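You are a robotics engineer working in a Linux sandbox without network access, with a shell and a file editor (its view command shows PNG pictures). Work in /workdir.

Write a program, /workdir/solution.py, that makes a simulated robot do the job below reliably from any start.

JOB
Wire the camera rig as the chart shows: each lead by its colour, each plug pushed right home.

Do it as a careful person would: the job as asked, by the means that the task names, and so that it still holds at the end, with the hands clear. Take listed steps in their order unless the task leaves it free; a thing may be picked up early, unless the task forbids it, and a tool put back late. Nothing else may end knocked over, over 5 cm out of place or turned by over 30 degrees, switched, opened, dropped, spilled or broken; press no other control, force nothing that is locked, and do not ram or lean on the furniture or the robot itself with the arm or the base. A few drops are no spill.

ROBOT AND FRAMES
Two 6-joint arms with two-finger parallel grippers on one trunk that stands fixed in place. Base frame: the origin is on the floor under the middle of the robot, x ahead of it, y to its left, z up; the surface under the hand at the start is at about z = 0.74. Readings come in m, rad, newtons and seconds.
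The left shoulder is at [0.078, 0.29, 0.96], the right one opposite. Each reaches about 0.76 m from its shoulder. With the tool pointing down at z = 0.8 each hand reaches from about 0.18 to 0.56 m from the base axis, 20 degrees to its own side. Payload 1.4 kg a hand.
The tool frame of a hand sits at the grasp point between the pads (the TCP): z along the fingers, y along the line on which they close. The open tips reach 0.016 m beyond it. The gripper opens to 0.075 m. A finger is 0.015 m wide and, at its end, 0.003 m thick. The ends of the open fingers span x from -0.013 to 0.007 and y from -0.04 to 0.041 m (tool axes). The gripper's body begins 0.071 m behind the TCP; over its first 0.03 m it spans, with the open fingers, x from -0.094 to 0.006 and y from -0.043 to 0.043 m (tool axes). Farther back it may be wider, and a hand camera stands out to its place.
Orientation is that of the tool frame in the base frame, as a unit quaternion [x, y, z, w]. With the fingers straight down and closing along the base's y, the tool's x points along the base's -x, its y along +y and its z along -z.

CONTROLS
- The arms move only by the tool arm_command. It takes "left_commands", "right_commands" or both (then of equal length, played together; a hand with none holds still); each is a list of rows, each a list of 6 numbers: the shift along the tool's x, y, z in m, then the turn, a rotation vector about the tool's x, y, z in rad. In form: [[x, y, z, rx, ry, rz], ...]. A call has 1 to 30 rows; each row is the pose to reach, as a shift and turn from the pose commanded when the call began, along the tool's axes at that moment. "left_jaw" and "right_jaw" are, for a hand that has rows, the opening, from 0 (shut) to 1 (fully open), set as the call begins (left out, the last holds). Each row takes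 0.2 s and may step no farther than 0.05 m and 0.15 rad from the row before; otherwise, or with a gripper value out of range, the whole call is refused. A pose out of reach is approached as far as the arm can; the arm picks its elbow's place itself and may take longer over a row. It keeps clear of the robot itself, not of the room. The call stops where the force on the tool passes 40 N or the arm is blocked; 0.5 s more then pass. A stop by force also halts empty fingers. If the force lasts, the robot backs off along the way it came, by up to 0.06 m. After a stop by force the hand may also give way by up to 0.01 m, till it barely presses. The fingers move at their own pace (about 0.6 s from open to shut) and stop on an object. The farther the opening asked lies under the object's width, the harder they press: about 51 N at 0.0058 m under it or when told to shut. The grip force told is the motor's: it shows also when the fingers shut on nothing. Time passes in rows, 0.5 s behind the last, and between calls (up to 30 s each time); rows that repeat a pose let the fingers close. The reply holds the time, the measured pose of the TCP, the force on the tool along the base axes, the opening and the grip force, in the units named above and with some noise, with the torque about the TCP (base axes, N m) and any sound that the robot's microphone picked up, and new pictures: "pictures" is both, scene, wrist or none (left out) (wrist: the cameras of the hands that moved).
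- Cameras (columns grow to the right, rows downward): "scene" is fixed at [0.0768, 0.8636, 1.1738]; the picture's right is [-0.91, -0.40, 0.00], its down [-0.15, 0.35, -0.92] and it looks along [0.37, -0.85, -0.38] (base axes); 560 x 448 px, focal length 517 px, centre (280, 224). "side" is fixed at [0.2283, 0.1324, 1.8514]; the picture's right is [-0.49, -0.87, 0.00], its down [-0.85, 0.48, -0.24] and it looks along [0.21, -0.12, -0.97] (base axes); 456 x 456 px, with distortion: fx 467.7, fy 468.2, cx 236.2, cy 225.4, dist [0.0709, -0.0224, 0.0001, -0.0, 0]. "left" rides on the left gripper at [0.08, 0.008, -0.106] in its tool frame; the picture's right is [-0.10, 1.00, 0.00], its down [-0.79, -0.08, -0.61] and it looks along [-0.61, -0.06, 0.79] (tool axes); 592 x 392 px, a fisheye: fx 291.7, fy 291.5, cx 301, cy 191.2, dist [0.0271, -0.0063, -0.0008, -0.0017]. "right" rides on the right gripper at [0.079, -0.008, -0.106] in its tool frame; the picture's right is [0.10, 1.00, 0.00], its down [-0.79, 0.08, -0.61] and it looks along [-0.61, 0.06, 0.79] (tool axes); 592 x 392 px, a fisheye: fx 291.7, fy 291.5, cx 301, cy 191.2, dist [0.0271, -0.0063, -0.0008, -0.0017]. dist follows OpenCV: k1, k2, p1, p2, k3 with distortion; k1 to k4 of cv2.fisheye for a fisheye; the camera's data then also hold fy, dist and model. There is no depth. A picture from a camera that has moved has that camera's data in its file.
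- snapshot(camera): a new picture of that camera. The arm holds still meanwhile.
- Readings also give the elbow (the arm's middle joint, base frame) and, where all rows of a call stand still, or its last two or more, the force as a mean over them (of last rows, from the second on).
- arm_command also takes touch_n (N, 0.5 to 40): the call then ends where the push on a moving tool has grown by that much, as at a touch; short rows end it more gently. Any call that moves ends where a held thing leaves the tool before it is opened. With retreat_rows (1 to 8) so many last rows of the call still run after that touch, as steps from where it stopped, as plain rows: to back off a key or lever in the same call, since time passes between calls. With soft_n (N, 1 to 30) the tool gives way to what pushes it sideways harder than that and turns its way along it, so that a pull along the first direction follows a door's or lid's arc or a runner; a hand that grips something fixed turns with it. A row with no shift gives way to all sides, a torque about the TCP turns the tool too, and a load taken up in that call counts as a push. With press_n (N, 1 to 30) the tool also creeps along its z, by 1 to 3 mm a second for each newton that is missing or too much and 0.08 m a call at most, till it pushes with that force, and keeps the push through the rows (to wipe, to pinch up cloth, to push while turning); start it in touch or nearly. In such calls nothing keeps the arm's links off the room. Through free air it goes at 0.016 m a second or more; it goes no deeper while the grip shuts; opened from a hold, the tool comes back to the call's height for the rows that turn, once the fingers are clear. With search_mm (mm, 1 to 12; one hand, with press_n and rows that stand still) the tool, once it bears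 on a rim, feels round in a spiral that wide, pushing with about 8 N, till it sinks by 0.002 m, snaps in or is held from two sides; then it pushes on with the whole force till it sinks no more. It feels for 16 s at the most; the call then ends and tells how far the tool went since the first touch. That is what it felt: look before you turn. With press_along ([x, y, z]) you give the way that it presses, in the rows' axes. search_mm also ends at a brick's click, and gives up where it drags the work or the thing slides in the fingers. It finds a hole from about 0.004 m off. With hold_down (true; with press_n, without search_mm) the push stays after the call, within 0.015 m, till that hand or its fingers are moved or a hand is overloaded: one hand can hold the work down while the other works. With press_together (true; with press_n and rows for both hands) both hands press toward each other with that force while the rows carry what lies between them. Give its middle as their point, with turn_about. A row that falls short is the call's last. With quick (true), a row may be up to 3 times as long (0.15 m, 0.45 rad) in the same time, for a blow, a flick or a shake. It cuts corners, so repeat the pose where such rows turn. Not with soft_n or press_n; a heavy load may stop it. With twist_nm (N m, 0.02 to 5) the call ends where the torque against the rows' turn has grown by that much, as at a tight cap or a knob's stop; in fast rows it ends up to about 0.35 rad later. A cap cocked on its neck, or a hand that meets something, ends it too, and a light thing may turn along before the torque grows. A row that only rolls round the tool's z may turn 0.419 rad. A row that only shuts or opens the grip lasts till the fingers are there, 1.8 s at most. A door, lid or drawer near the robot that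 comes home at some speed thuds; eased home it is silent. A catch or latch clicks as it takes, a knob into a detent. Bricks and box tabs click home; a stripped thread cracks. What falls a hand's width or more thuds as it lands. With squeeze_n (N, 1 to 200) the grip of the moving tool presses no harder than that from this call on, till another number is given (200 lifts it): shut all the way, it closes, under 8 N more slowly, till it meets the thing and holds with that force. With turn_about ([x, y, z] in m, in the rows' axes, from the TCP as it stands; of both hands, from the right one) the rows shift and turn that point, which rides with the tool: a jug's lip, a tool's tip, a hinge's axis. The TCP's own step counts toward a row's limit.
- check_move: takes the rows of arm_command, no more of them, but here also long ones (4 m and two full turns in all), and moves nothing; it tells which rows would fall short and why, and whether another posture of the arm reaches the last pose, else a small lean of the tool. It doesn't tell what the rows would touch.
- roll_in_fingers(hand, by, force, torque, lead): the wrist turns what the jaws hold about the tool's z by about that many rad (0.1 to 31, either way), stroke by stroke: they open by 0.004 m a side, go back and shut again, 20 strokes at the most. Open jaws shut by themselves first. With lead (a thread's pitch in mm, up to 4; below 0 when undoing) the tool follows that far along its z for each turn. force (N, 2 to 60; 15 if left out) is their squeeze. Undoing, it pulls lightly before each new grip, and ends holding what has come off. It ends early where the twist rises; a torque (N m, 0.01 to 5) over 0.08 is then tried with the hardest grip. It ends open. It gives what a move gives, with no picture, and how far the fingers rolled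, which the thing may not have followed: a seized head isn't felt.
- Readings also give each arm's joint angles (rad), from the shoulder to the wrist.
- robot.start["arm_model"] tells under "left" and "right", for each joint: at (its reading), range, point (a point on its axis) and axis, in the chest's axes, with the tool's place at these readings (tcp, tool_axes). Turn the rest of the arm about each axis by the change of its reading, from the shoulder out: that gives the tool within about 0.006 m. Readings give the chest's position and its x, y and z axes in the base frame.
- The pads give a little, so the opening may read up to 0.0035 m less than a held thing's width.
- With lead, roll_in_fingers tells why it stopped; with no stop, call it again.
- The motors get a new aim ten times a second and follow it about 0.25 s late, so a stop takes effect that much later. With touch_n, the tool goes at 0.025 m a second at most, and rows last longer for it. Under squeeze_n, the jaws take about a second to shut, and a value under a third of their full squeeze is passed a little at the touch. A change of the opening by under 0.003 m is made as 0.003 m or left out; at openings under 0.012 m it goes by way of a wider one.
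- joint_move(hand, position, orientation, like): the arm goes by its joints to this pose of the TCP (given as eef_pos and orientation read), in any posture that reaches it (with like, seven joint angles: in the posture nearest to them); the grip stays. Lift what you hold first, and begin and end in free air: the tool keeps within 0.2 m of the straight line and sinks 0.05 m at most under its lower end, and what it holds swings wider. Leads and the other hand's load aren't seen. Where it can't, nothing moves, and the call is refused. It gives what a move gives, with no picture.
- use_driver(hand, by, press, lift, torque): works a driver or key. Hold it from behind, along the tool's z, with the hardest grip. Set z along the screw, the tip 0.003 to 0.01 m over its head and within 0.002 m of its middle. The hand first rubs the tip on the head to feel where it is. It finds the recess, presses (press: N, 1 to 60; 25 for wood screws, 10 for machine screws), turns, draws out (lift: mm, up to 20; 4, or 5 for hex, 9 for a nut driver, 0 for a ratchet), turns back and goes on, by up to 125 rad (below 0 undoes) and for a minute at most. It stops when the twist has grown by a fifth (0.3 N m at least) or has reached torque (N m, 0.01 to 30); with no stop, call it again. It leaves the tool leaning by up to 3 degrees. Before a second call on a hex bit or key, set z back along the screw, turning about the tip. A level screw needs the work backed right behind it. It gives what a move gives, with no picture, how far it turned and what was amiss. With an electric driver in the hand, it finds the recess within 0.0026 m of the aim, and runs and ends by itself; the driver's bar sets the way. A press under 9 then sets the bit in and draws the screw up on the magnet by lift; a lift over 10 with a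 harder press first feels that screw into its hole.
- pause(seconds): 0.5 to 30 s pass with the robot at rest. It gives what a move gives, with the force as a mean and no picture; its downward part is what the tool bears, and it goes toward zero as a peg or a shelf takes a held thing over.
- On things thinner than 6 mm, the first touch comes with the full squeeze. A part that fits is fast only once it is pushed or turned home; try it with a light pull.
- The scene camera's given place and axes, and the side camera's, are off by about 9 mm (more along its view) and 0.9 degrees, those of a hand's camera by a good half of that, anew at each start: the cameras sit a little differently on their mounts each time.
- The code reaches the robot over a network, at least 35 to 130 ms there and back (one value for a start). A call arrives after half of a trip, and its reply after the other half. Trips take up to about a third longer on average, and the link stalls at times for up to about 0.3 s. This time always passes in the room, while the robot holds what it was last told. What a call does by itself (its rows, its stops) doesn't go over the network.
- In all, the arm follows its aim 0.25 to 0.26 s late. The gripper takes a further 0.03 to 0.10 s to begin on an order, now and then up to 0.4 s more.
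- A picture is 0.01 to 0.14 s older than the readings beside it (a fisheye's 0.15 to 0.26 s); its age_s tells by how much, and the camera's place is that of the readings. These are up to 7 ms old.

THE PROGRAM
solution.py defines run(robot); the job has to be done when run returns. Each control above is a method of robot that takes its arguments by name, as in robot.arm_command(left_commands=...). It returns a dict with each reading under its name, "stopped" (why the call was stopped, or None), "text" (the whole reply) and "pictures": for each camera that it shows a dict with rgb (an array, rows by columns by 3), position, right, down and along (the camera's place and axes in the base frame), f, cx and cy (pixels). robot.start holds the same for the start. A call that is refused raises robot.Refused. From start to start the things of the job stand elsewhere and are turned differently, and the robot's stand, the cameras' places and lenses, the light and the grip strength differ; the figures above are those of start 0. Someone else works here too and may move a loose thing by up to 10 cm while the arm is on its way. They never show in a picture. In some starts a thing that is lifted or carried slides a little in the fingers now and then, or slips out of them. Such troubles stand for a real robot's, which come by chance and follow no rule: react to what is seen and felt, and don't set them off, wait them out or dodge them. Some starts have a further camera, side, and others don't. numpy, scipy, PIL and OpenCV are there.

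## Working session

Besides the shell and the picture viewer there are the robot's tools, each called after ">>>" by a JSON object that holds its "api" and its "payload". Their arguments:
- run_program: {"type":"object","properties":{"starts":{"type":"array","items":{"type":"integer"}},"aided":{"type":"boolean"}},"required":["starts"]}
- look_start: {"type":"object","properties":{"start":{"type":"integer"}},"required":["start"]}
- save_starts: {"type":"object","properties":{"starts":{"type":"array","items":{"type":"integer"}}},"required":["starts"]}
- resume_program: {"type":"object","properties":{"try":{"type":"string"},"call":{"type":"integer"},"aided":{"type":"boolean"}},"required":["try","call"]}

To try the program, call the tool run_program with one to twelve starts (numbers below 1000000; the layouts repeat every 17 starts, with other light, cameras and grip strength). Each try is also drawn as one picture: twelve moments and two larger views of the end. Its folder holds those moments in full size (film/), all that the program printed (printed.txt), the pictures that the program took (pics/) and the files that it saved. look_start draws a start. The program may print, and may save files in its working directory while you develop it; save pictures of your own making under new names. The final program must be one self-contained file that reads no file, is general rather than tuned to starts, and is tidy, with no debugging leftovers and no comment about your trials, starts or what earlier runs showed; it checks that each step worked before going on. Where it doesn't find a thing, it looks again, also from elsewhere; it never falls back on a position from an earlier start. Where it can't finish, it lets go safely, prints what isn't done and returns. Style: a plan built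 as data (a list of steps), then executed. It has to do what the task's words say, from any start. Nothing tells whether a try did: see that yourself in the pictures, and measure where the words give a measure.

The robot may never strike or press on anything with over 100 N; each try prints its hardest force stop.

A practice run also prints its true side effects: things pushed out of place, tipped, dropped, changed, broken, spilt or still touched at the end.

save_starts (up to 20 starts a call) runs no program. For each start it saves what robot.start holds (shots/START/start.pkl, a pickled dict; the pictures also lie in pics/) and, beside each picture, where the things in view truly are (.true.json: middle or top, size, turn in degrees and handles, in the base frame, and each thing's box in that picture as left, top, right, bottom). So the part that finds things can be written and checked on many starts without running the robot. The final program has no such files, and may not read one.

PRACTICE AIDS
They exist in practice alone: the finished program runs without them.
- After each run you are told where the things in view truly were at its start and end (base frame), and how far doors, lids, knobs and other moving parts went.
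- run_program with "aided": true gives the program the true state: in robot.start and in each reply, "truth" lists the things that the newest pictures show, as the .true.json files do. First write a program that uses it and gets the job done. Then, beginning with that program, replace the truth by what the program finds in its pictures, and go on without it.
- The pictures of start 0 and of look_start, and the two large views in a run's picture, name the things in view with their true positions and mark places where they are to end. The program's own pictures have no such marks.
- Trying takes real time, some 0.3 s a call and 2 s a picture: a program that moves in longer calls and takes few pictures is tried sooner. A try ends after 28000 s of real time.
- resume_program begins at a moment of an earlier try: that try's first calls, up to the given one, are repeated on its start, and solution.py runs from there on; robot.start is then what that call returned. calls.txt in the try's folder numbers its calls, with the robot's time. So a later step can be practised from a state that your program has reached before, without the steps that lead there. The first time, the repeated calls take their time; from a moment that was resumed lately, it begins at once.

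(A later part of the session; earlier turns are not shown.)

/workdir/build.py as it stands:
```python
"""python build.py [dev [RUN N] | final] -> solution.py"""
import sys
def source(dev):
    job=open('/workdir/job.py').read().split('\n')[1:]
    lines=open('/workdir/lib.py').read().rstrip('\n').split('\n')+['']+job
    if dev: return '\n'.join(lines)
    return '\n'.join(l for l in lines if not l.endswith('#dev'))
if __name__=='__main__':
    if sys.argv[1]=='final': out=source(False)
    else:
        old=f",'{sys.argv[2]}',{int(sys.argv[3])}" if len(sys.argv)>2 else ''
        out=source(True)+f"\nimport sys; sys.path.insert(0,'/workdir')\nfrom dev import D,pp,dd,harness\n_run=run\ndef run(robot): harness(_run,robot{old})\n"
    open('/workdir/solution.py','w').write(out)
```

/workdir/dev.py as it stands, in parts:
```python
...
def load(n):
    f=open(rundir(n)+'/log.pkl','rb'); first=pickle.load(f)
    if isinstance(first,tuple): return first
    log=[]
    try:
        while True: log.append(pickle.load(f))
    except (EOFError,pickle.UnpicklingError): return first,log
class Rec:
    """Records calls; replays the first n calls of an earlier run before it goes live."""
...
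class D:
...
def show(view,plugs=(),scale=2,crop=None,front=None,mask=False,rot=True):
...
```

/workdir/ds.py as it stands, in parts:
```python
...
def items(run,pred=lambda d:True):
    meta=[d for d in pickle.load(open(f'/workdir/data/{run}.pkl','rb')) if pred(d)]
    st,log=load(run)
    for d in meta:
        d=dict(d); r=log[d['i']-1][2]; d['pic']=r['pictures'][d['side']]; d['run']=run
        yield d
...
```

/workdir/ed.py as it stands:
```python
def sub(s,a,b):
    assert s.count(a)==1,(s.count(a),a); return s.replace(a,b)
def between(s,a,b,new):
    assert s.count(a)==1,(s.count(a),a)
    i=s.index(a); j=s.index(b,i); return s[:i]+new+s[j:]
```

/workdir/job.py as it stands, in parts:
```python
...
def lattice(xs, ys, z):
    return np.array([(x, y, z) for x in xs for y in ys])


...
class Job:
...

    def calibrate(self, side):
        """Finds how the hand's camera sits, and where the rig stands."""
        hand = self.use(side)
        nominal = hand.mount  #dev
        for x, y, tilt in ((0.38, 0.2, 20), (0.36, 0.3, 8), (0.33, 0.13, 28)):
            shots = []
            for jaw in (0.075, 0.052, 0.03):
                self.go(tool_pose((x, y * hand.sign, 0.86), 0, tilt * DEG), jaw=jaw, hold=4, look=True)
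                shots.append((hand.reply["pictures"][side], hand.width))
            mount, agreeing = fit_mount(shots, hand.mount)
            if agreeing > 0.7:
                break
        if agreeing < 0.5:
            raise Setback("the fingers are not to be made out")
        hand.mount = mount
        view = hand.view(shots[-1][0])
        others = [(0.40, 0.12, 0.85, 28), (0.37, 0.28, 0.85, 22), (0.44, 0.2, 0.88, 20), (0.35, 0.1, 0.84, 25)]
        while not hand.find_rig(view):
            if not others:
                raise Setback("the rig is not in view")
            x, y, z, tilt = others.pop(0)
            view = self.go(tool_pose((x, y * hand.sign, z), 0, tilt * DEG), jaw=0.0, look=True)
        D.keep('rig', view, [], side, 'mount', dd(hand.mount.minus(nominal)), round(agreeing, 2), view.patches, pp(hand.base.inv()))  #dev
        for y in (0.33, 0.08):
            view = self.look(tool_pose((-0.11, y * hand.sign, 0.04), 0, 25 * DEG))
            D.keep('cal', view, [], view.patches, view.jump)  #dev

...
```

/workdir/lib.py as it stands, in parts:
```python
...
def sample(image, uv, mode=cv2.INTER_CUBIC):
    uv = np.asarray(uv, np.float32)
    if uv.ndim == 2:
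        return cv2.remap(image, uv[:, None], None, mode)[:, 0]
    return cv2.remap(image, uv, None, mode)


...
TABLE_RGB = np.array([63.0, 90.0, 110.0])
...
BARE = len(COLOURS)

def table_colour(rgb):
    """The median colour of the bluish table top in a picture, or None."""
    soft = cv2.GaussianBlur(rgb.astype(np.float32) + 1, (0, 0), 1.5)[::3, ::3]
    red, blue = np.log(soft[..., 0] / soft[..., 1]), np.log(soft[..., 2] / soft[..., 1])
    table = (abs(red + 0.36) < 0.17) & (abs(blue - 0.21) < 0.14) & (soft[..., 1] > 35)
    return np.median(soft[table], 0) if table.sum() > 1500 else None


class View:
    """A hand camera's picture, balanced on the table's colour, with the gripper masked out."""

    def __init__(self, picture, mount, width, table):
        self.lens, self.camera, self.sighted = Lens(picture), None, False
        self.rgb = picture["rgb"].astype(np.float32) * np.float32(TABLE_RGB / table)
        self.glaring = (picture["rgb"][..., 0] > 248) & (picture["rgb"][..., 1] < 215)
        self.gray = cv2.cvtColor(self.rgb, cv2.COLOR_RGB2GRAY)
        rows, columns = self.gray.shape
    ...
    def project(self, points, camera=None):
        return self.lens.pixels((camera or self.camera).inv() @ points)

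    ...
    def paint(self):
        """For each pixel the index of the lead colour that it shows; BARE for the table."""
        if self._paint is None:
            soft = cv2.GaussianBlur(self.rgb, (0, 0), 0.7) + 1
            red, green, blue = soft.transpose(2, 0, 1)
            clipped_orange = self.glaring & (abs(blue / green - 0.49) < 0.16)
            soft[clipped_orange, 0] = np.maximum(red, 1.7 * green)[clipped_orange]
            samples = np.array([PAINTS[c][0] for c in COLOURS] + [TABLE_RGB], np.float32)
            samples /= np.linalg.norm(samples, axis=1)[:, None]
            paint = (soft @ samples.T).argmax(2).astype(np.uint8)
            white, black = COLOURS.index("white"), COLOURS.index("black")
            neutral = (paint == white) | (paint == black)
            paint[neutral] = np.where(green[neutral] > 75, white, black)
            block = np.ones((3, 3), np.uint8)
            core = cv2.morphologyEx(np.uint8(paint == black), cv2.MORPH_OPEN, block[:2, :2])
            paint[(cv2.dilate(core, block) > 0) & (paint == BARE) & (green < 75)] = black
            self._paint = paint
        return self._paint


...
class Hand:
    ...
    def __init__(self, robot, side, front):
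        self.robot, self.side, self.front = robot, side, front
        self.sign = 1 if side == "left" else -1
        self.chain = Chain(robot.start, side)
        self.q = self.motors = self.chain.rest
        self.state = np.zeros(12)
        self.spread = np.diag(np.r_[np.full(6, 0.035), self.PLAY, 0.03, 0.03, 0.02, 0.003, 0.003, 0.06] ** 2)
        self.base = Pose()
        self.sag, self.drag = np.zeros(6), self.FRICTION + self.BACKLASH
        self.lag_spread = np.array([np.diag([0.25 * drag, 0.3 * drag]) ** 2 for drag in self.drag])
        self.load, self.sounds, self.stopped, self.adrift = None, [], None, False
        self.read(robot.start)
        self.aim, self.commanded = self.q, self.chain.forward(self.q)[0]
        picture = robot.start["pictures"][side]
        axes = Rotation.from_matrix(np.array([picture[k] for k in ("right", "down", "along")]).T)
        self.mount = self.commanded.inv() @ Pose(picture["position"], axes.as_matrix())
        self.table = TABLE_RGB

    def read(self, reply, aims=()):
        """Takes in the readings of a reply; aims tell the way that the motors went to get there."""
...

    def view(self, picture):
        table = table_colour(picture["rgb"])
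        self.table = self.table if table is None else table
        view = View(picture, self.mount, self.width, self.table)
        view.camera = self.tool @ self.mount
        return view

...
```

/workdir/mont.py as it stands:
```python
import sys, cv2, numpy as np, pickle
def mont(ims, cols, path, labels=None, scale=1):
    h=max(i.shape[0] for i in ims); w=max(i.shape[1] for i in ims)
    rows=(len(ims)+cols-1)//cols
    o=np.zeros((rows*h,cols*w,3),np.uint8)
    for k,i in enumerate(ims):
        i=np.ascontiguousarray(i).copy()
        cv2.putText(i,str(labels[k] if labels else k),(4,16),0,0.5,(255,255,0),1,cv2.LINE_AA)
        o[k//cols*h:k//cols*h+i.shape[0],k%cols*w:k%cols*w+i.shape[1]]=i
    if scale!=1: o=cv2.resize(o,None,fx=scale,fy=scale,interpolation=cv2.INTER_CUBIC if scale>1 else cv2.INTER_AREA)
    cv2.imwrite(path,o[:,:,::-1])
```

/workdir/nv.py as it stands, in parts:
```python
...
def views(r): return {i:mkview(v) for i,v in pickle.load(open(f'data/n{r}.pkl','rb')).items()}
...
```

```bash
cd /workdir && cat t42.py; echo -----; cat t43.py; echo -----; cat dev.py; echo ----; cat ed.py; ls shots | head -5; ls shots | wc -l; ls runs | tail
```

```text
import pickle,glob,sys
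from job import *
from dev import load,unpack
np.set_printoptions(suppress=True,precision=2,linewidth=200)
def seed(p):
    cam=Pose(p['position'],np.array([p[k] for k in('right','down','along')]).T)
    pts=lattice(np.arange(0.27,0.46,0.004),np.arange(-0.35,0.35,0.004),0.74)
    uv=Lens(p).pixels(cam.inv()@pts); ok=(uv[:,0]>60)&(uv[:,0]<530)&(uv[:,1]>5)&(uv[:,1]<150)
    return np.median(sample(p['rgb'],uv[ok],cv2.INTER_NEAREST),0),ok.sum()
if __name__=='__main__':
  R=[]
  S={}
  for d in glob.glob('shots/*/start.pkl'): S[int(d.split('/')[1])]=lambda d=d:pickle.load(open(d,'rb'))
  for d in glob.glob('runs/*/log.pkl'):
    def f(d=d):
        x=pickle.load(open(d,'rb')); return unpack(x[0] if isinstance(x,tuple) else x)
    S.setdefault(int(d.split('/')[1].split('start')[1]),f)
  for n,f in sorted(S.items()):
    st=f()
    for s in('left','right'):
        if s not in st['pictures']: continue
        p=st['pictures'][s]; t,k=seed(p); o=table_colour(p['rgb'])
        R.append((np.log(t[0]/t[1]),np.log(t[2]/t[1]),n,s,t,o,k))
  a=np.array([r[:2] for r in R]); print(len(R),a.mean(0),a.std(0))
  for i in(0,1):
    R.sort(key=lambda r:r[i])
    for r in R[:4]+R[-4:]: print(np.array(r[:2]),*r[2:])
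  R.sort(key=lambda r:r[4][1]); print([(r[2],r[3],r[4]) for r in R[:3]+R[-3:]])
-----
from t42 import *
R=[]
for d in glob.glob('shots/*/start.pkl'):
    n=int(d.split('/')[1]); st=pickle.load(open(d,'rb'))
    for s in('left','right'):
        p=st['pictures'][s]; t,k=seed(p); rgb=p['rgb'].astype(np.float32); g=rgb[...,1]
        res=g-cv2.GaussianBlur(g,(0,0),1.5); noise=1.48*np.median(abs(res[10:150,100:500]))/t[1]*90
        a,b=cv2.GaussianBlur(g,(0,0),0.8),cv2.GaussianBlur(g,(0,0),2.5)
        gr=lambda x:np.hypot(cv2.Sobel(x,5,1,0),cv2.Sobel(x,5,0,1))[20:-20,80:-80]
        sharp=np.percentile(gr(a),99.5)/np.percentile(gr(b),99.5)
        R.append((np.log(t[0]/t[1]),np.log(t[2]/t[1]),t[1],noise,sharp,(rgb.max(2)>250).mean(),n,s[0]))
for i,name in enumerate(('r/g','b/g','bright','noise','sharp','clipped')):
    R.sort(key=lambda r:r[i]); print(name,np.median([r[i] for r in R]).round(2),*[f'{r[-2]}{r[-1]}:{r[i]:.2f}' for r in R[:6]],'...',*[f'{r[-2]}{r[-1]}:{r[i]:.2f}' for r in R[-6:]])
-----
"""Development helpers: recorder, replay, debug views."""
import pickle, glob, os, sys, time, json
import numpy as np, cv2
from scipy.spatial.transform import Rotation
np.set_printoptions(suppress=True,linewidth=250,precision=1,floatmode='fixed')
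def pp(P): return np.r_[P.p*1000,np.degrees(Rotation.from_matrix(P.R).as_rotvec())]
def dd(d): return np.r_[d[:3]*1000,np.degrees(d[3:])]
def notes(r): return [l for l in r['text'].split('\n') if not l.startswith(('left_','right_','chest','t:','left joints','right joints'))]
def pack(r):
    r=dict(r); r['pictures']={k:{**p,'rgb':cv2.imencode('.png',p['rgb'],[cv2.IMWRITE_PNG_COMPRESSION,1])[1]} for k,p in r.get('pictures',{}).items()}
    return r
def unpack(r):
    r=dict(r); r['pictures']={k:{**p,'rgb':cv2.imdecode(p['rgb'],1)} for k,p in r['pictures'].items()}
    return r
def rundir(n):
    a,_,b=str(n).partition('.')
    return glob.glob(f'/workdir/runs/{int(a):03d}_'+(f'start{b}' if b else '*'))[0]
def load(n):
    f=open(rundir(n)+'/log.pkl','rb'); first=pickle.load(f)
    if isinstance(first,tuple): return first
    log=[]
    try:
        while True: log.append(pickle.load(f))
    except (EOFError,pickle.UnpicklingError): return first,log
class Rec:
    """Records calls; replays the first n calls of an earlier run before it goes live."""
    def __init__(s,robot,run=None,n=0):
        s.r=robot; s.log=[]; s.old=[]; s.t=0
        s.Refused=robot.Refused if robot else RuntimeError
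        if run is None: s.start=robot.start
        else:
            st,log=load(run); s.start=unpack(st); s.old=log[:n]
        s.f=open('log.pkl','wb') if robot else None
        s.put(pack(s.start))
    def put(s,x):
        if s.f: pickle.dump(x,s.f); s.f.flush()
    def __getattr__(s,n):
        def g(**k):
            i=len(s.log)
            if i<len(s.old):
                m,k0,r=s.old[i]; assert m==n,(i,m,n); s.put(s.old[i]); s.old[i]=None; r=unpack(r)
            else:
                if s.r is None: raise EOFError
                r=getattr(s.r,n)(**k); s.put((n,k,pack(r)))
            s.log.append(n)
            s.t=r.get('t',s.t); s.last=r
            if r.get('stopped') or r.get('heard') or 'short' in r['text']: D.say('  !!',n,[l[:90] for l in notes(r) if 'so far' not in l])
            return r
        return g
    def save(s): pass
class D:
    robot=None; views=[]; store=False; out=None; cap=480
    @classmethod
    def say(c,*a): print(f'[{len(c.robot.log)}]',*a,file=c.out or sys.stdout,flush=True)
    @classmethod
    def keep(c,tag,view,plugs,*a):
        c.say(tag,*a)
        if c.store and c.store(len(c.robot.log),tag): c.views.append((len(c.robot.log),tag,view,list(plugs)))
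    @classmethod
    def truth(c,hand,colour):
        return [(t['centre'],t.get('yaw'),t.get('tilt')) for t in hand.reply.get('truth',[]) if t['name']==colour+' plug' and t['centre'][2]>.76]
def show(view,plugs=(),scale=2,crop=None,front=None,mask=False,rot=True):
    im=np.clip(view.rgb*1.25,0,255).astype(np.uint8)
    if mask: im[view.open==0]//=2
    im=cv2.resize(im,None,fx=scale,fy=scale,interpolation=cv2.INTER_CUBIC)
    def dots(uv,c,r=0):
        for u in (uv+.5)*scale-.5:
            if np.isfinite(u).all() and abs(u).max()<1e4: cv2.circle(im,(round(u[0]),round(u[1])),r,c,-1)
    for shape,pose in plugs:
        if (view.camera.inv()@pose.p)[2]>.02: dots(view.project(shape.outline(view,pose)[-2]),(0,255,255))
    if front is not None: dots(view.project(front.points),(255,0,0),1)
    if crop is not None:
        x0,y0,x1,y1=[int(c*scale) for c in crop]; im=im[max(y0,0):y1,max(x0,0):x1]
    return np.ascontiguousarray(np.rot90(im,2)) if rot else im
def harness(run,robot,old=None,n=0):
    D.robot=Rec(robot,old,n)
    if robot is not None: D.out=open('out.txt','w')
    import io,contextlib
    buf=io.StringIO()
    try:
        with contextlib.redirect_stdout(buf if robot is not None else sys.stdout): run(D.robot)
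    finally:
        if robot is not None:
            L=buf.getvalue().strip().split('\n'); print(len(D.robot.log),'calls',len(L)-1,'setbacks;',L[-1])
----
def sub(s,a,b):
    assert s.count(a)==1,(s.count(a),a); return s.replace(a,b)
def between(s,a,b,new):
    assert s.count(a)==1,(s.count(a),a)
    i=s.index(a); j=s.index(b,i); return s[:i]+new+s[j:]
0
1
10
1000
1001
140
033_start123
033_start124
033_start125
033_start127
033_start128
033_start129
033_start130
033_start131
033_start135
033_start145
```

```bash
cd /workdir && cat rp.py; echo ----; cat summ.py; echo ----; cat sec.py; echo ---; cat raw.py; echo ---; cat endview.py
```

```text
"""python rp.py RUN "[calls]" [crop] [scale] [cols]: replays a run with its own code and draws views"""
import sys, io, contextlib
from dev import *
from mont import mont
def replay(run,want,upto=10**6,quiet=True,src=None):
    g={'__name__':'x'}; exec(compile(src or open(rundir(run)+'/solution.py').read(),'sol','exec'),g)
    D.store=want; D.views=[]
    try:
        with contextlib.redirect_stdout(io.StringIO() if quiet else sys.stdout): harness(g['_run'],None,run,upto)
    except EOFError as e:
        tb=e.__traceback__
        while tb:
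            if 'job' in tb.tb_frame.f_locals: g['JOB']=tb.tb_frame.f_locals['job']
            tb=tb.tb_next
    return g
if __name__=='__main__':
    idx=eval(sys.argv[2]); crop=eval(sys.argv[3]) if len(sys.argv)>3 else None
    sc=float(sys.argv[4]) if len(sys.argv)>4 else (2.5 if crop else 1)
    g=replay(sys.argv[1],lambda i,t:i in idx,max(idx)); F=g['Front']()
    V=list({i:(i,t,v,p) for i,t,v,p in D.views}.values())
    mont([show(v,p,sc,crop,front=F) for i,t,v,p in V],int(sys.argv[5]) if len(sys.argv)>5 else 3,'v/a.png',[f'{i} {t}' for i,t,v,p in V])
----
"""python summ.py RUN: one line a start"""
import sys,re,glob,collections
for d in sorted(glob.glob(f'runs/{int(sys.argv[1]):03d}_*'),key=lambda d:int(d.split('start')[1])):
    L=open(d+'/out.txt').read().split('\n'); o=[]
    for l in L:
        m=re.match(r'\[(\d+)\] (===== search \w+|===== press home \S+|===== \w+|tow \w+|SETBACK .*)',l)
        if m:
            t=m[2]
            o.append(f'{m[1]}:'+t[6:8] if re.fullmatch(r'===== \w+',t) else '>'+t[4:6] if t[:3]=='tow' else '?'+t[13:15] if 'search' in t else f'PRESS({t[17:]})' if 'press' in t[:12] else '!'+t.split()[1]+'('+' '.join(t.split()[-2:])+')')
        if re.match(r'\[\d+\] (topple|parting)',l): o.append(l.split()[1][:4].upper())
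        if 'pop' in l and '!!' in l: o.append('POP')
    print(d.split('start')[1],' '.join(o))
----
"""python sec.py RUN.START 'pattern' [kinds]: sections of the log"""
import sys,re
from dev import rundir
on=False; kinds=sys.argv[3].split(',') if len(sys.argv)>3 else None
rng=re.fullmatch(r'(\d+)-(\d+)',sys.argv[2])
for l in open(rundir(sys.argv[1])+'/out.txt'):
    if rng: m=re.match(r'\[(\d+)\]',l); on=m and int(rng[1])<=int(m[1])<=int(rng[2])
    elif '=====' in l: on=re.search(sys.argv[2],l)
    if on and (not kinds or '=====' in l or 'SETB' in l or any(f' {k}' in l[:16] for k in kinds)):
        l=re.sub(r'\[\(\[.*\)\]','',l) if len(sys.argv)<5 else l
        print(re.sub(r' +',' ',l).replace('[ ','[').rstrip()[:200])
---
"""python raw.py RUN.START:call,call ... [-s scale] [-c cols] [-k crop]: raw pictures"""
import sys
from dev import *
from mont import mont
a=sys.argv[1:]; opt={'-s':'1','-c':'3','-k':'None'}
for k in opt:
    if k in a: i=a.index(k); opt[k]=a[i+1]; del a[i:i+2]
ims=[];lab=[];crop=eval(opt['-k']); sc=float(opt['-s'])
for x in a:
    run,calls=x.split(':'); st,log=load(run)
    for c in map(int,calls.split(',')):
        while not log[c-1][2]['pictures']: c+=1
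        for p in unpack(log[c-1][2])['pictures'].values():
            im=np.rot90(p['rgb'],2); im=np.clip(im*(110/max(np.median(im),30)),0,255).astype(np.uint8)
            if crop: im=im[crop[1]:crop[3],crop[0]:crop[2]]
            ims.append(cv2.resize(im,None,fx=sc,fy=sc,interpolation=cv2.INTER_CUBIC)); lab.append(f'{run} {c}')
mont(ims,int(opt['-c']),'v/a.png',lab)
---
"""python endview.py RUN: for each start the last pictures that show the right end of the rig from the check"""
import sys,glob,json,cv2,numpy as np
from mont import mont
ims=[];lab=[]
for d in sorted(glob.glob(f'runs/{int(sys.argv[1]):03d}_*'),key=lambda d:int(d.split('start')[1])):
    fs=sorted(glob.glob(d+'/pics/*_right.json'))
    last=[(f,json.load(open(f))) for f in fs[-8:]]
    last=[(f,j) for f,j in last if j['position'][2]>0.9 and j['position'][0]>0.38][-3:]
    f,j=min(last,key=lambda x:x[1]['position'][1])
    im=np.rot90(cv2.imread(f[:-4]+'png')[:,:,::-1],2); im=np.clip(im*(110/max(np.median(im),30)),0,255).astype(np.uint8)
    ims.append(im[190:380,40:480]); lab.append(d.split('start')[1]+' '+f[-14:-11])
mont(ims,3,'v/a.png',lab)
```

```bash
cd /workdir && cp lib.py old/lib33.py && cp job.py old/job33.py && python - <<'E'
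from ed import *
s=open('lib.py').read()
s=between(s,'def table_colour(rgb):','class View:','''def tint(rgb):
    """Red and blue as against green."""
    return np.log(rgb[..., ::2] / rgb[..., 1:2])


def table_colour(rgb, sampled):
    """The table's colour in a picture: the median of all that has the tint of a sample of it; or None."""
    soft = cv2.GaussianBlur(rgb.astype(np.float32) + 1, (0, 0), 1.5)[::3, ::3]
    table = (abs(tint(soft) - tint(sampled)) < (0.16, 0.13)).all(2) & (soft[..., 1] > 0.4 * sampled[1])
    return np.median(soft[table], 0) if table.sum() > 1500 else None


''')
s=sub(s,'''        self.table = TABLE_RGB
''','''        self.table = self.table_sample = TABLE_RGB
''')
s=sub(s,'''    def view(self, picture):
        table = table_colour(picture["rgb"])
''','''    def sample_table(self, picture, points):
        """Learns what tint this camera gives the table, from points of the table top that are in the picture."""
        view = self.view(picture)
        uv = view.project(points)
        shown = sample(view.free, uv, cv2.INTER_NEAREST) > 0
        self.table = self.table_sample = np.median(sample(picture["rgb"], uv[shown], cv2.INTER_NEAREST), 0) + 1

    def view(self, picture):
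        table = table_colour(picture["rgb"], self.table_sample)
''')
open('lib.py','w').write(s)
s=open('job.py').read()
s=sub(s,'''        hand.mount = mount
        view = hand.view(shots[-1][0])
''','''        hand.mount = mount
        hand.sample_table(shots[-1][0], lattice(np.arange(0.27, 0.46, 0.004), hand.sign * np.arange(0, 0.4, 0.004), 0.74))
        view = hand.view(shots[-1][0])
''')
open('job.py','w').write(s)
E
cat > t44.py <<'E'
# replays calibrate+survey of recorded runs with the current code, prints table samples and plugs found
import sys,io,contextlib,glob
from dev import *
import build
src=build.source(True)
for run in sys.argv[1:]:
    g={'__name__':'x'}; exec(compile(src,'sol','exec'),g)
    out=[]
    H=g['Hand']; old=H.view
    def view(self,p,old=old):
        v=old(self,p); out.append((self.side,self.table_sample.copy(),np.array(self.table))); return v
    H.view=view
    st,log=load(run)
    D.robot=Rec(None,run,10**6); buf=io.StringIO()
    with contextlib.redirect_stdout(buf):
        job=g['Job'](D.robot)
        try:
            for a,*b in [("park","right"),("calibrate","left"),("survey","left"),("calibrate","right"),("survey","right")]: getattr(job,a)(*b)
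        except Exception as e: out.append(('x',e,e)); print('ERR',repr(e),file=sys.stderr)
    t=g['tint']; line=run
    for s in('left','right'):
        o=[x for x in out if x[0]==s and x[1][0]!=63.0]
        T=np.array([t(x[2])-t(x[1]) for x in o])
        line+=f' {s[0]} {o[0][1]} tint {t(o[0][1])*100} dev {T.min(0)*100}..{T.max(0)*100}'
    print(line,len(job.loose),'plugs',flush=True)
E
python t44.py 33.145 33.119 33.120 33.123 33.124 33.125 33.127 33.128 33.129 33.130 33.131 33.135
```

```text
ERR NameError("name 'D' is not defined")
Traceback (most recent call last):
  File "/workdir/t44.py", line 24, in <module>
    line+=f' {s[0]} {o[0][1]} tint {t(o[0][1])*100} dev {T.min(0)*100}..{T.max(0)*100}'
                     ~^^^
IndexError: list index out of range
```

```bash
cd /workdir && sed -i "s/g={'__name__':'x'}; exec/g={'__name__':'x','D':D,'pp':pp,'dd':dd}; exec/" t44.py && python t44.py 33.145 33.119 33.120 33.123 33.124 33.125 33.127 33.128 33.129 33.130 33.131 33.135
```

```text
33.145 l [ 72.0 109.0 136.0] tint [-41.5  22.1] dev [-2.5 -0.3]..[1.2 1.7] r [ 58.0 108.0 149.0] tint [-62.2  32.2] dev [-4.2  3.0]..[-2.1  4.2] 12 plugs
33.119 l [ 66.0  98.0 118.0] tint [-39.5  18.6] dev [0.9 0.7]..[3.5 3.1] r [ 83.0 117.0 134.0] tint [-34.3  13.6] dev [-4.4  4.4]..[-2.2  7.4] 14 plugs
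33.120 l [ 70.0  96.0 111.0] tint [-31.6  14.5] dev [-4.7  0.6]..[-1.4  2.9] r [ 66.0  92.0 107.0] tint [-33.2  15.1] dev [-3.2  2.6]..[-1.0  3.5] 13 plugs
33.123 l [ 68.0  98.0 118.0] tint [-36.5  18.6] dev [0.4 0.2]..[3.1 1.6] r [54.0 68.0 81.0] tint [-23.1  17.5] dev [-13.2   3.3]..[-11.1   4.7] 14 plugs
33.124 l [ 59.0  85.0 105.0] tint [-36.5  21.1] dev [-1.3 -1.3]..[1.1 0.5] r [56.0 78.0 89.0] tint [-33.1  13.2] dev [-4.6  5.5]..[-1.8  7.1] 14 plugs
33.125 l [ 71.0 101.0 116.0] tint [-35.2  13.8] dev [0.4 2.5]..[3.5 4.7] r [59.0 78.0 80.0] tint [-27.9   2.5] dev [-6.1 10.8]..[-2.9 11.5] 14 plugs
33.127 l [ 59.0  87.0 106.0] tint [-38.8  19.8] dev [-2.6  1.1]..[0.5 2.9] r [56.0 78.0 89.0] tint [-33.1  13.2] dev [-5.3  6.4]..[-3.8  7.4] 14 plugsTraceback (most recent call last):
  File "/workdir/t44.py", line 24, in <module>
    line+=f' {s[0]} {o[0][1]} tint {t(o[0][1])*100} dev {T.min(0)*100}..{T.max(0)*100}'
                     ~^^^
IndexError: list index out of range
```

```bash
cd /workdir && cat > t45.py <<'E'
import sys,io,contextlib
from dev import *
import build
from mont import mont
src=build.source(True); ims=[]
for run in sys.argv[1:]:
    g={'__name__':'x','D':D,'pp':pp,'dd':dd}; exec(compile(src,'sol','exec'),g)
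    H=g['Hand']; old=H.sample_table
    def st(self,p,pts,old=old):
        old(self,p,pts); v=self.view(p); uv=v.project(pts); uv=uv[g['sample'](v.free,uv,cv2.INTER_NEAREST)>0]
        im=np.clip(p['rgb']*1.2,0,255).astype(np.uint8)
        for u in uv[::7]: cv2.circle(im,(round(u[0]),round(u[1])),1,(255,0,255),-1)
        ims.append(np.ascontiguousarray(np.rot90(im,2)))
        if self.side=='right': raise EOFError
    H.sample_table=st
    D.robot=Rec(None,run,10**6)
    with contextlib.redirect_stdout(io.StringIO()),contextlib.suppress(EOFError):
        job=g['Job'](D.robot)
        for a,*b in [("park","right"),("calibrate","left"),("survey","left"),("calibrate","right")]: getattr(job,a)(*b)
mont(ims,2,'v/a.png',[str(i) for i in range(len(ims))])
E
python t45.py 33.125 33.123
```

```text
(no output)
```

View /workdir/v/a.png

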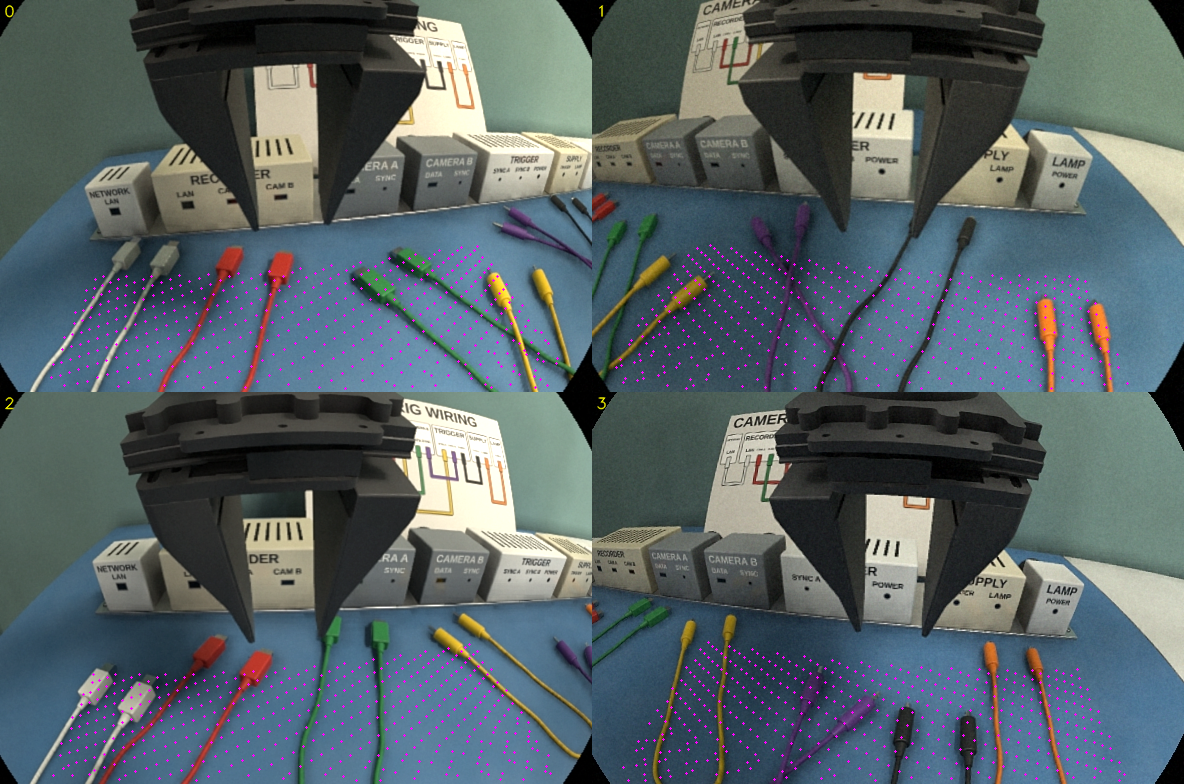

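```bash
cd /workdir && python - <<'E'
from ed import *
s=open('lib.py').read()
s=between(s,'def tint(rgb):','class View:','''def softened(rgb):
    return cv2.GaussianBlur(rgb.astype(np.float32) + 1, (0, 0), 1.5)


def tint(rgb):
    """Red and blue as against green."""
    return np.log(rgb[..., ::2] / rgb[..., 1:2])


def table_colour(rgb, table_tint):
    """The median colour of all that has the table's tint in a picture, or None."""
    soft = softened(rgb)[::3, ::3]
    table = (abs(tint(soft) - table_tint) < (0.17, 0.14)).all(2) & (soft[..., 1] > 35)
    return np.median(soft[table], 0) if table.sum() > 1500 else None


''')
s=sub(s,'''        self.table = self.table_sample = TABLE_RGB
''','''        self.table, self.table_tint = TABLE_RGB, tint(TABLE_RGB)
''')
s=sub(s,'''        shown = sample(view.free, uv, cv2.INTER_NEAREST) > 0
        self.table = self.table_sample = np.median(sample(picture["rgb"], uv[shown], cv2.INTER_NEAREST), 0) + 1
''','''        shown = uv[sample(view.free, uv, cv2.INTER_NEAREST) > 0]
        self.table_tint = np.median(tint(sample(softened(picture["rgb"]), shown, cv2.INTER_NEAREST)), 0)
''')
s=sub(s,'table_colour(picture["rgb"], self.table_sample)','table_colour(picture["rgb"], self.table_tint)')
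open('lib.py','w').write(s)
s=open('t44.py').read()
s=s.replace("self.table_sample.copy()","self.table_tint.copy()").replace("x[1][0]!=63.0","x[1][0]!=t(g['TABLE_RGB'])[0]").replace("t(x[2])-t(x[1])","t(x[2])-x[1]").replace("{o[0][1]} tint {t(o[0][1])*100}","tint {o[0][1]*100}")
open('t44.py','w').write(s)
E
(python t44.py 33.145 33.119 33.120 33.123 33.124 33.125 & python t44.py 33.127 33.128 33.129 33.130 33.131 33.135; wait)
```

```text
33.145 l tint [-42.3  22.6] dev [-1.6 -0.7]..[2.0 0.8] r tint [-65.9  36.0] dev [-0.7 -0.8]..[1.5 0.3] 12 plugs
33.127 l tint [-40.5  22.1] dev [-0.9 -1.2]..[2.1 0.7] r tint [-38.1  20.4] dev [-0.5 -0.7]..[0.9 0.3] 14 plugs
33.119 l tint [-39.2  20.5] dev [ 0.6 -1.2]..[3.2 1.2] r tint [-36.6  18.8] dev [-2.3 -0.8]..[0.0 2.1] 14 plugs
33.128 l tint [-42.0  20.2] dev [ 0.3 -0.8]..[ 1.6 -0.3] r tint [-39.3  18.9] dev [-0.2 -0.7]..[2.5 0.2] 14 plugs
33.120 l tint [-35.7  16.7] dev [-0.8 -1.6]..[2.6 0.7] r tint [-36.5  18.2] dev [-0.0 -0.4]..[2.3 0.5] 13 plugs
33.129 l tint [-42.9  21.4] dev [-0.4 -1.4]..[3.4 0.4] r tint [-42.0  22.9] dev [-0.3 -0.8]..[2.2 0.0] 14 plugs
33.123 l tint [-35.5  19.8] dev [-0.6 -1.0]..[2.1 0.4] r tint [-37.4  22.0] dev [-0.6 -1.1]..[2.8 0.4] 14 plugs
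33.130 l tint [-45.1  24.1] dev [-1.3 -0.9]..[1.6 0.9] r tint [-44.4  23.9] dev [-0.6 -0.7]..[1.7 0.5] 14 plugs
33.131 l tint [-34.2  13.6] dev [-0.5 -0.8]..[2.9 1.6] r tint [-33.3  12.8] dev [-1.6 -1.5]..[1.9 1.3] 14 plugs
33.124 l tint [-37.2  20.9] dev [-0.7 -1.0]..[1.8 0.8] r tint [-38.4  20.1] dev [ 0.3 -1.1]..[3.3 0.2] 14 plugs
33.135 l tint [-33.8  16.4] dev [-0.5 -1.1]..[3.5 1.1] r tint [-35.5  16.9] dev [-0.9 -1.1]..[1.1 0.0] 14 plugs
33.125 l tint [-34.4  17.2] dev [-0.4 -0.7]..[2.7 1.4] r tint [-34.0  14.7] dev [-1.8 -0.9]..[1.6 1.0] 14 plugs
```

```bash
cd /workdir && cat > t46.py <<'E'
import sys,io,contextlib
from dev import *
import build
from mont import mont
src=build.source(True); ims=[]
run=sys.argv[1]
g={'__name__':'x','D':D,'pp':pp,'dd':dd}; exec(compile(src,'sol','exec'),g)
D.robot=Rec(None,run,10**6); D.store=lambda i,t:t=='note'
job=g['Job'](D.robot)
for a,*b in [("park","right"),("calibrate","left"),("survey","left"),("calibrate","right"),("survey","right")]: getattr(job,a)(*b)
pal=np.array([(255,255,255),(255,0,0),(0,200,0),(255,255,0),(160,0,200),(0,0,0),(255,140,0),(90,120,160)],np.uint8)
for i,t,v,p in D.views[eval(sys.argv[2])]:
    ims+=[show(v,p,1),np.ascontiguousarray(np.rot90(pal[v.paint],2))]
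mont(ims,2,'v/a.png',[str(i) for i in range(len(ims))])
E
python t46.py 33.145 "slice(4,7)"
```

```text
[4] rig left mount [ 5.2 -1.5 -0.3 -0.4 -0.1 -0.1] 0.92 20 [ 554.3 -102.1  793.8   -0.0    0.0    0.7]
[5] cal 18 [ 0.5  0.5  2.1 -0.3  0.1 -0.0]
[6] cal 38 [ 4.7  3.8 -1.5  1.4  0.5 -0.1]
[7] note 28 [ 0.0 -0.6  0.7  0.2 -0.4  0.5] pu(-34,-46,-22 s1.19 c0.00 v0.00 t9) pu(-52,-93,-21 s1.12 c0.00 v0.00 t22) ye(-140,-1,-22 s1.33 c0.10 v0.00 t16) ye(-122,45,-22 s1.28 c0.12 v0.00 t18) gr(-96,103,-24 s1.29 c0.00 v0.00 t21) re(-29,242,-6 s1.32 c0.04 v0.00 t22) re(-13,290,-12 s1.33 c0.05 v0.02 t22) wh(-35,353,20 s1.30 c0.00 v0.00 t22) wh(-53,399,20 s1.23 c0.00 v0.00 t22)
[8] note 20 [ 0.7 -1.2  1.0 -0.5 -0.2  0.3] ye(-140,1,-23 s1.24 c0.15 v0.00 t22) ye(-122,46,-23 s1.25 c0.14 v0.00 t22) gr(-75,149,-24 s1.13 c0.00 v0.00 t22) gr(-96,104,-25 s1.27 c0.00 v0.00 t22) wh(-53,400,20 s1.35 c0.00 v0.00 t22) wh(-27,354,20 s1.04 c0.00 v0.00 t22)
[9] note 14 [ 1.6 -0.6  1.5 -0.5 -0.2  0.3] gr(-75,151,-23 s1.27 c0.00 v0.00 t22) gr(-96,106,-24 s1.28 c0.00 v0.00 t22) re(-13,289,-13 s1.17 c0.08 v0.00 t22) re(-30,242,-7 s1.37 c0.11 v0.00 t22) wh(-31,355,22 s0.91 c0.03 v0.00 t22)
[13] rig right mount [ 1.1 -8.4 -8.3 -0.7  0.6  0.1] 0.92 34 [ 546.7 -109.0  790.7    0.0    0.0   -1.3]
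[14] cal 4 [0.0 0.0 0.0 0.0 0.0 0.0]
[15] cal 32 [ 1.5 -1.3  1.5 -0.1  0.0  0.1]
[16] note 36 [-0.3  1.1  1.4 -0.3 -0.2 -0.5] or(-140,-369,-13 s1.22 c0.05 v0.00 t12) or(-131,-321,-12 s1.24 c0.10 v0.00 t15) pu(-51,-93,-19 s1.21 c0.00 v0.00 t22) ye(-122,42,-21 s1.34 c0.13 v0.00 t22) ye(-140,-4,-21 s1.34 c0.28 v0.00 t15) gr(-96,101,-22 s1.29 c0.00 v0.00 t22) gr(-75,147,-22 s1.29 c0.00 v0.00 t22) re(-29,242,-5 s1.31 c0.00 v0.00 t9)
[17] note 31 [ 0.5  2.2  2.8  1.1  0.2 -0.3] or(-140,-372,-11 s1.31 c0.09 v0.00 t11) or(-131,-323,-11 s1.33 c0.09 v0.00 t11) pu(-34,-47,-20 s1.09 c0.00 v0.00 t22) pu(-51,-94,-20 s1.12 c0.00 v0.00 t22) ye(-121,42,-20 s1.25 c0.00 v0.00 t22) ye(-140,-5,-20 s1.30 c0.26 v0.00 t22) gr(-96,101,-23 s1.22 c0.00 v0.00 t21)
[18] note 21 [ 1.0  0.4  0.3  0.8 -0.1 -0.4] or(-140,-372,-10 s1.36 c0.06 v0.00 t10) or(-131,-323,-10 s1.36 c0.03 v0.00 t12) pu(-52,-94,-19 s0.94 c0.00 v0.00 t5) ye(-139,-4,-20 s1.26 c0.05 v0.00 t13)
[19] note 9 [-0.7  0.1  0.5  0.5  0.0 -0.2] or(-131,-324,-10 s1.34 c0.00 v0.00 t17) or(-140,-373,-10 s1.37 c0.00 v0.00 t13)
```

View /workdir/v/a.png

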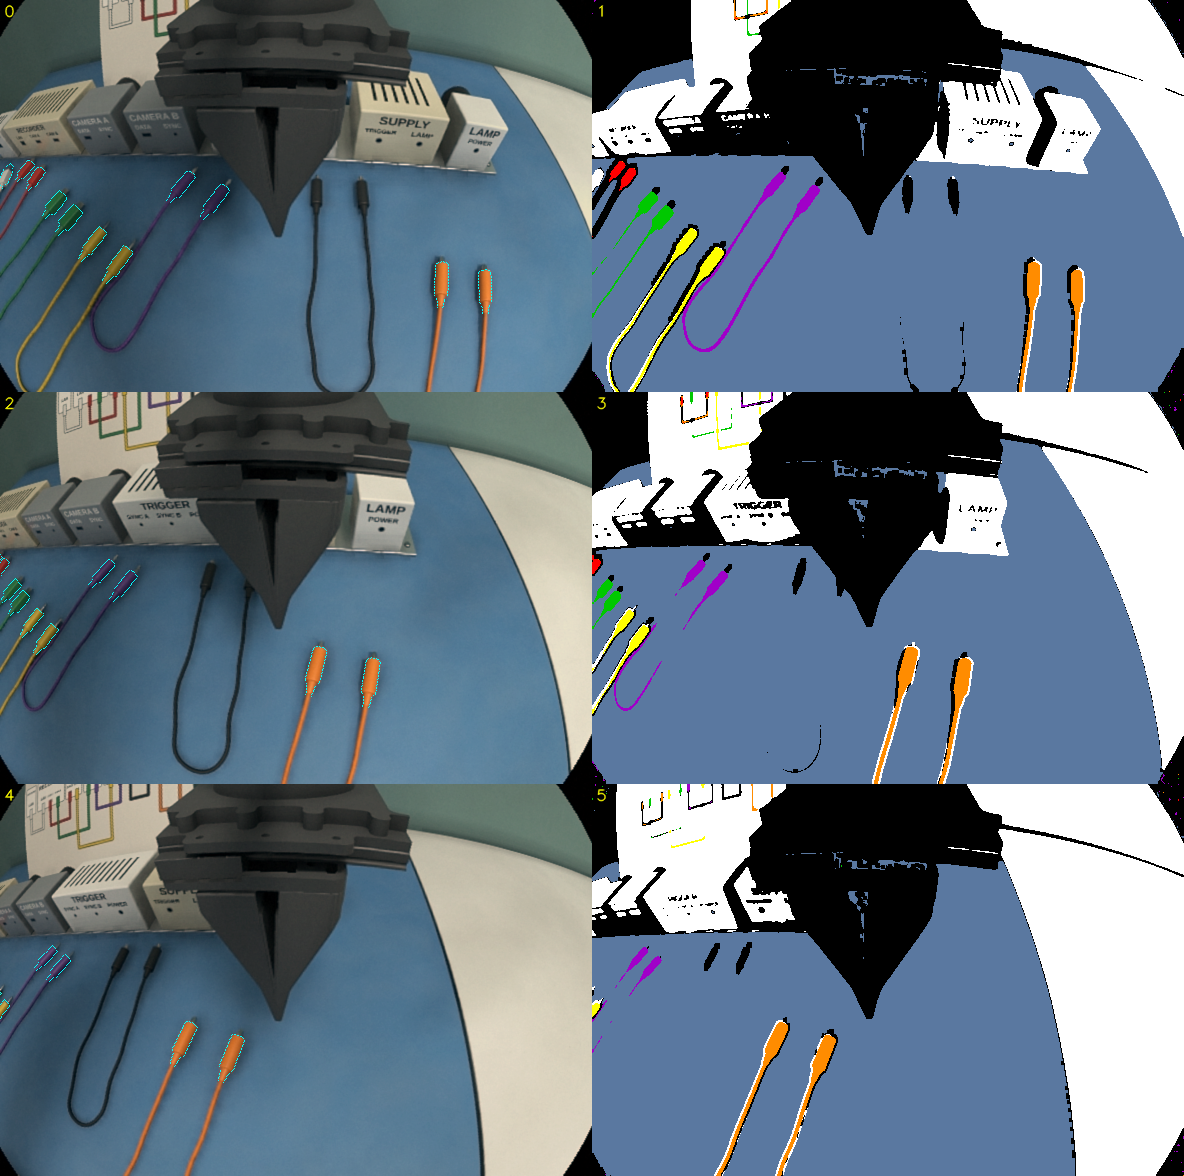

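```bash
cd /workdir && cat >> t46.py <<'E'
if len(sys.argv)>3:
    v=D.views[int(sys.argv[3])][2]; im=np.rot90(v.rgb,2)
    for y,x0,x1 in eval(sys.argv[4]): print(y); print(im[y,x0:x1].T.round().astype(int))
E
python t46.py 33.145 "slice(4,7)" 4 "[(198,352,374),(260,362,382),(198,205,226),(260,165,185)]" | tail -16; cat > t47.py <<'E'
import sys
from dev import *
import json
st,log=load(sys.argv[1]); print({k:v for k,v in st['pictures']['right'].items() if k!='rgb'})
E
python t47.py 33.145
```

```text
198
[[ 49  38  34  30  27  24  23  28  30  33  35  36  37  35  30  25  36  63  59  56  58  58]
 [ 72  60  52  45  38  33  29  31  34  35  38  39  40  38  35  35  50  79  80  80  82  84]
 [ 90  76  67  58  47  37  31  31  32  34  36  37  38  36  34  38  59  91  98 100 102 104]]
260
[[ 61  59  58  61  44  17  25  29  48  63  67  65  65  66  66  64  64  66  66  68]
 [ 86  83  82  78  57  29  31  39  62  82  90  91  92  92  94  94  94  95  96  98]
 [107 103 100  93  69  37  35  44  73  97 109 111 113 113 115 114 115 117 117 119]]
198
[[25 26 29 31 30 32 35 37 39 37 36 37 34 34 33 29 27 23 20 17 15]
 [42 41 40 38 33 29 29 28 29 28 27 27 26 24 24 23 23 22 22 24 25]
 [52 52 53 52 50 49 50 52 53 53 52 52 50 50 48 45 43 41 38 36 35]]
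260
[[44 43 44 44 46 46 46 45 47 46 47 47 40 36 40 41 39 39 40 42]
 [64 64 64 64 64 65 64 61 57 45 39 36 32 37 48 55 57 59 60 62]
 [78 77 78 78 79 79 78 76 74 68 66 63 59 60 67 70 72 74 75 77]]
{'position': array([ 0.3, -0.2,  1.1]), 'right': array([-0.1,  1.0,  0.0]), 'down': array([0.8, 0.1, 0.6]), 'along': array([ 0.6,  0.1, -0.8]), 'f': 291.7, 'cx': 301.0, 'cy': 191.2, 'fy': 291.5, 'dist': array([ 0.0, -0.0, -0.0, -0.0]), 'model': 'fisheye', 'age_s': 0.228}
```

```bash
cd /workdir && cat > t48.py <<'E'
# python t48.py OUT.pkl RUNS...: replays calibrate+survey, keeps all 'note' detections
import sys,io,contextlib,glob,pickle
from dev import *
import build
src=build.source(True); R={}
for run in sys.argv[2:]:
    g={'__name__':'x','D':D,'pp':pp,'dd':dd}; exec(compile(src,'sol','exec'),g)
    J=g['Job']; old=J.note; out=[]
    def note(self,v,old=old):
        r=old(self,v); out.append([(p.colour,p.pose.p[0],p.pose.p[1],p.pose.yaw,p.score,p.grip.clutter,p.covered,len(p.trail)) for p in r]); return r
    J.note=note
    D.robot=Rec(None,run,10**6)
    with contextlib.redirect_stdout(io.StringIO()):
        job=J(D.robot)
        try:
            for a,*b in [("park","right"),("calibrate","left"),("survey","left"),("calibrate","right"),("survey","right")]: getattr(job,a)(*b)
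        except Exception as e: print(run,'ERR',repr(e),file=sys.stderr); continue
    R[run]=(out,len(job.loose))
pickle.dump(R,open(sys.argv[1],'wb'))
E
cat > t49.py <<'E'
import sys,pickle,numpy as np
for tag in sys.argv[1:]:
    R={}
    for k in 'ab': R.update(pickle.load(open(f'data/{tag}_{k}.pkl','rb')))
    print(tag,len(R),'runs; short:',{k:v[1] for k,v in R.items() if v[1]<14})
    A=[d for v in R.values() for o in v[0] for d in o]
    for c in 'white red green yellow purple black orange'.split():
        a=np.array([d[4:] for d in A if d[0]==c]); print(f'  {c:7s}{len(a):4d} score {a[:,0].mean():.3f} p10 {np.percentile(a[:,0],10):.2f} clutter {a[:,1].mean():.3f} >.3: {(a[:,1]>.3).sum()} trail {a[:,3].mean():.1f} short {(a[:,3]<4).sum()}')
E
ls -d runs/02[5-8]_* runs/033_* | while read d; do [ -f $d/log.pkl ] && echo $d; done | sed 's/runs\/0*//; s/_start/./' | tr '\n' ' ' > data/list.txt; cat data/list.txt
cat > ev.sh <<'E'
L=($(cat data/list.txt)); n=$((${#L[@]}/2))
python t48.py data/$1_a.pkl ${L[@]:0:$n} & python t48.py data/$1_b.pkl ${L[@]:$n}; wait
E
export OMP_NUM_THREADS=1; time bash ev.sh base; python t49.py base
```

```text
25.0 25.1 25.10 25.11 25.2 25.3 25.4 25.5 25.6 25.7 25.8 25.9 26.12 26.13 26.14 26.15 26.16 26.18 26.21 26.22 26.23 26.26 26.28 26.29 27.1 27.11 27.21 27.22 27.23 27.26 27.28 27.4 27.5 27.6 27.8 27.9 28.11 28.12 28.16 28.21 28.23 28.25 28.26 28.28 28.4 28.6 28.8 28.9 33.119 33.120 33.123 33.124 33.125 33.127 33.128 33.129 33.130 33.131 33.135 33.145 base 60 runs; short: {'25.1': 13, '33.120': 13, '33.145': 12}
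  white   362 score 1.242 p10 1.03 clutter 0.039 >.3: 26 trail 19.8 short 0
  red     482 score 1.306 p10 1.21 clutter 0.071 >.3: 3 trail 20.2 short 2
  green   563 score 1.267 p10 1.17 clutter 0.005 >.3: 4 trail 19.8 short 12
  yellow  558 score 1.295 p10 1.23 clutter 0.104 >.3: 27 trail 18.6 short 25
  purple  569 score 1.191 p10 1.11 clutter 0.022 >.3: 22 trail 19.1 short 1
  black   401 score 1.250 p10 1.11 clutter 0.010 >.3: 5 trail 8.2 short 208
  orange  434 score 1.323 p10 1.28 clutter 0.091 >.3: 10 trail 14.6 short 17
real	8m47.925s
user	17m6.594s
sys	0m7.591s
```

```bash
cd /workdir && python - <<'E'
from ed import *
s=open('lib.py').read()
s=sub(s,'''            block = np.ones((3, 3), np.uint8)
''','''            # A thin black cord takes on the table's tint, but stays darker than any shadow.
            around = np.minimum(cv2.morphologyEx(blue, cv2.MORPH_CLOSE, np.ones((15, 15), np.uint8)), TABLE_RGB[2])
            paint[(paint == BARE) & (blue < 0.55 * around)] = black
            block = np.ones((3, 3), np.uint8)
''')
open('lib.py','w').write(s)
E
python t46.py 33.145 "slice(3,6)" | tail -4 | cut -c1-250
```

```text
[16] note 36 [-0.3  1.1  1.4 -0.3 -0.2 -0.5] or(-140,-369,-13 s1.22 c0.17 v0.00 t12) or(-131,-321,-12 s1.24 c0.25 v0.00 t15) bl(-35,-191,1 s0.91 c0.03 v0.00 t22) bl(-35,-238,11 s0.82 c0.00 v0.00 t22) pu(-51,-93,-19 s1.21 c0.00 v0.00 t22) ye(-122,42,-
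[17] note 31 [ 0.5  2.2  2.8  1.1  0.2 -0.3] or(-140,-372,-11 s1.31 c0.09 v0.00 t11) or(-131,-323,-11 s1.33 c0.09 v0.00 t11) bl(-34,-245,1 s1.35 c0.00 v0.00 t22) pu(-34,-47,-20 s1.09 c0.00 v0.00 t22) pu(-51,-94,-20 s1.12 c0.00 v0.00 t22) ye(-121,42,-
[18] note 21 [ 1.0  0.4  0.3  0.8 -0.1 -0.4] or(-140,-372,-10 s1.36 c0.06 v0.00 t10) or(-131,-323,-10 s1.36 c0.03 v0.00 t12) bl(-35,-195,2 s1.32 c0.00 v0.00 t22) pu(-52,-94,-19 s0.94 c0.00 v0.00 t5) ye(-139,-4,-20 s1.26 c0.05 v0.00 t13)
[19] note 9 [-0.7  0.1  0.5  0.5  0.0 -0.2] or(-131,-324,-10 s1.34 c0.00 v0.00 t17) or(-140,-373,-10 s1.37 c0.00 v0.00 t13) bl(-34,-245,2 s1.26 c0.00 v0.00 t22) bl(-36,-195,3 s1.20 c0.00 v0.00 t22)
```

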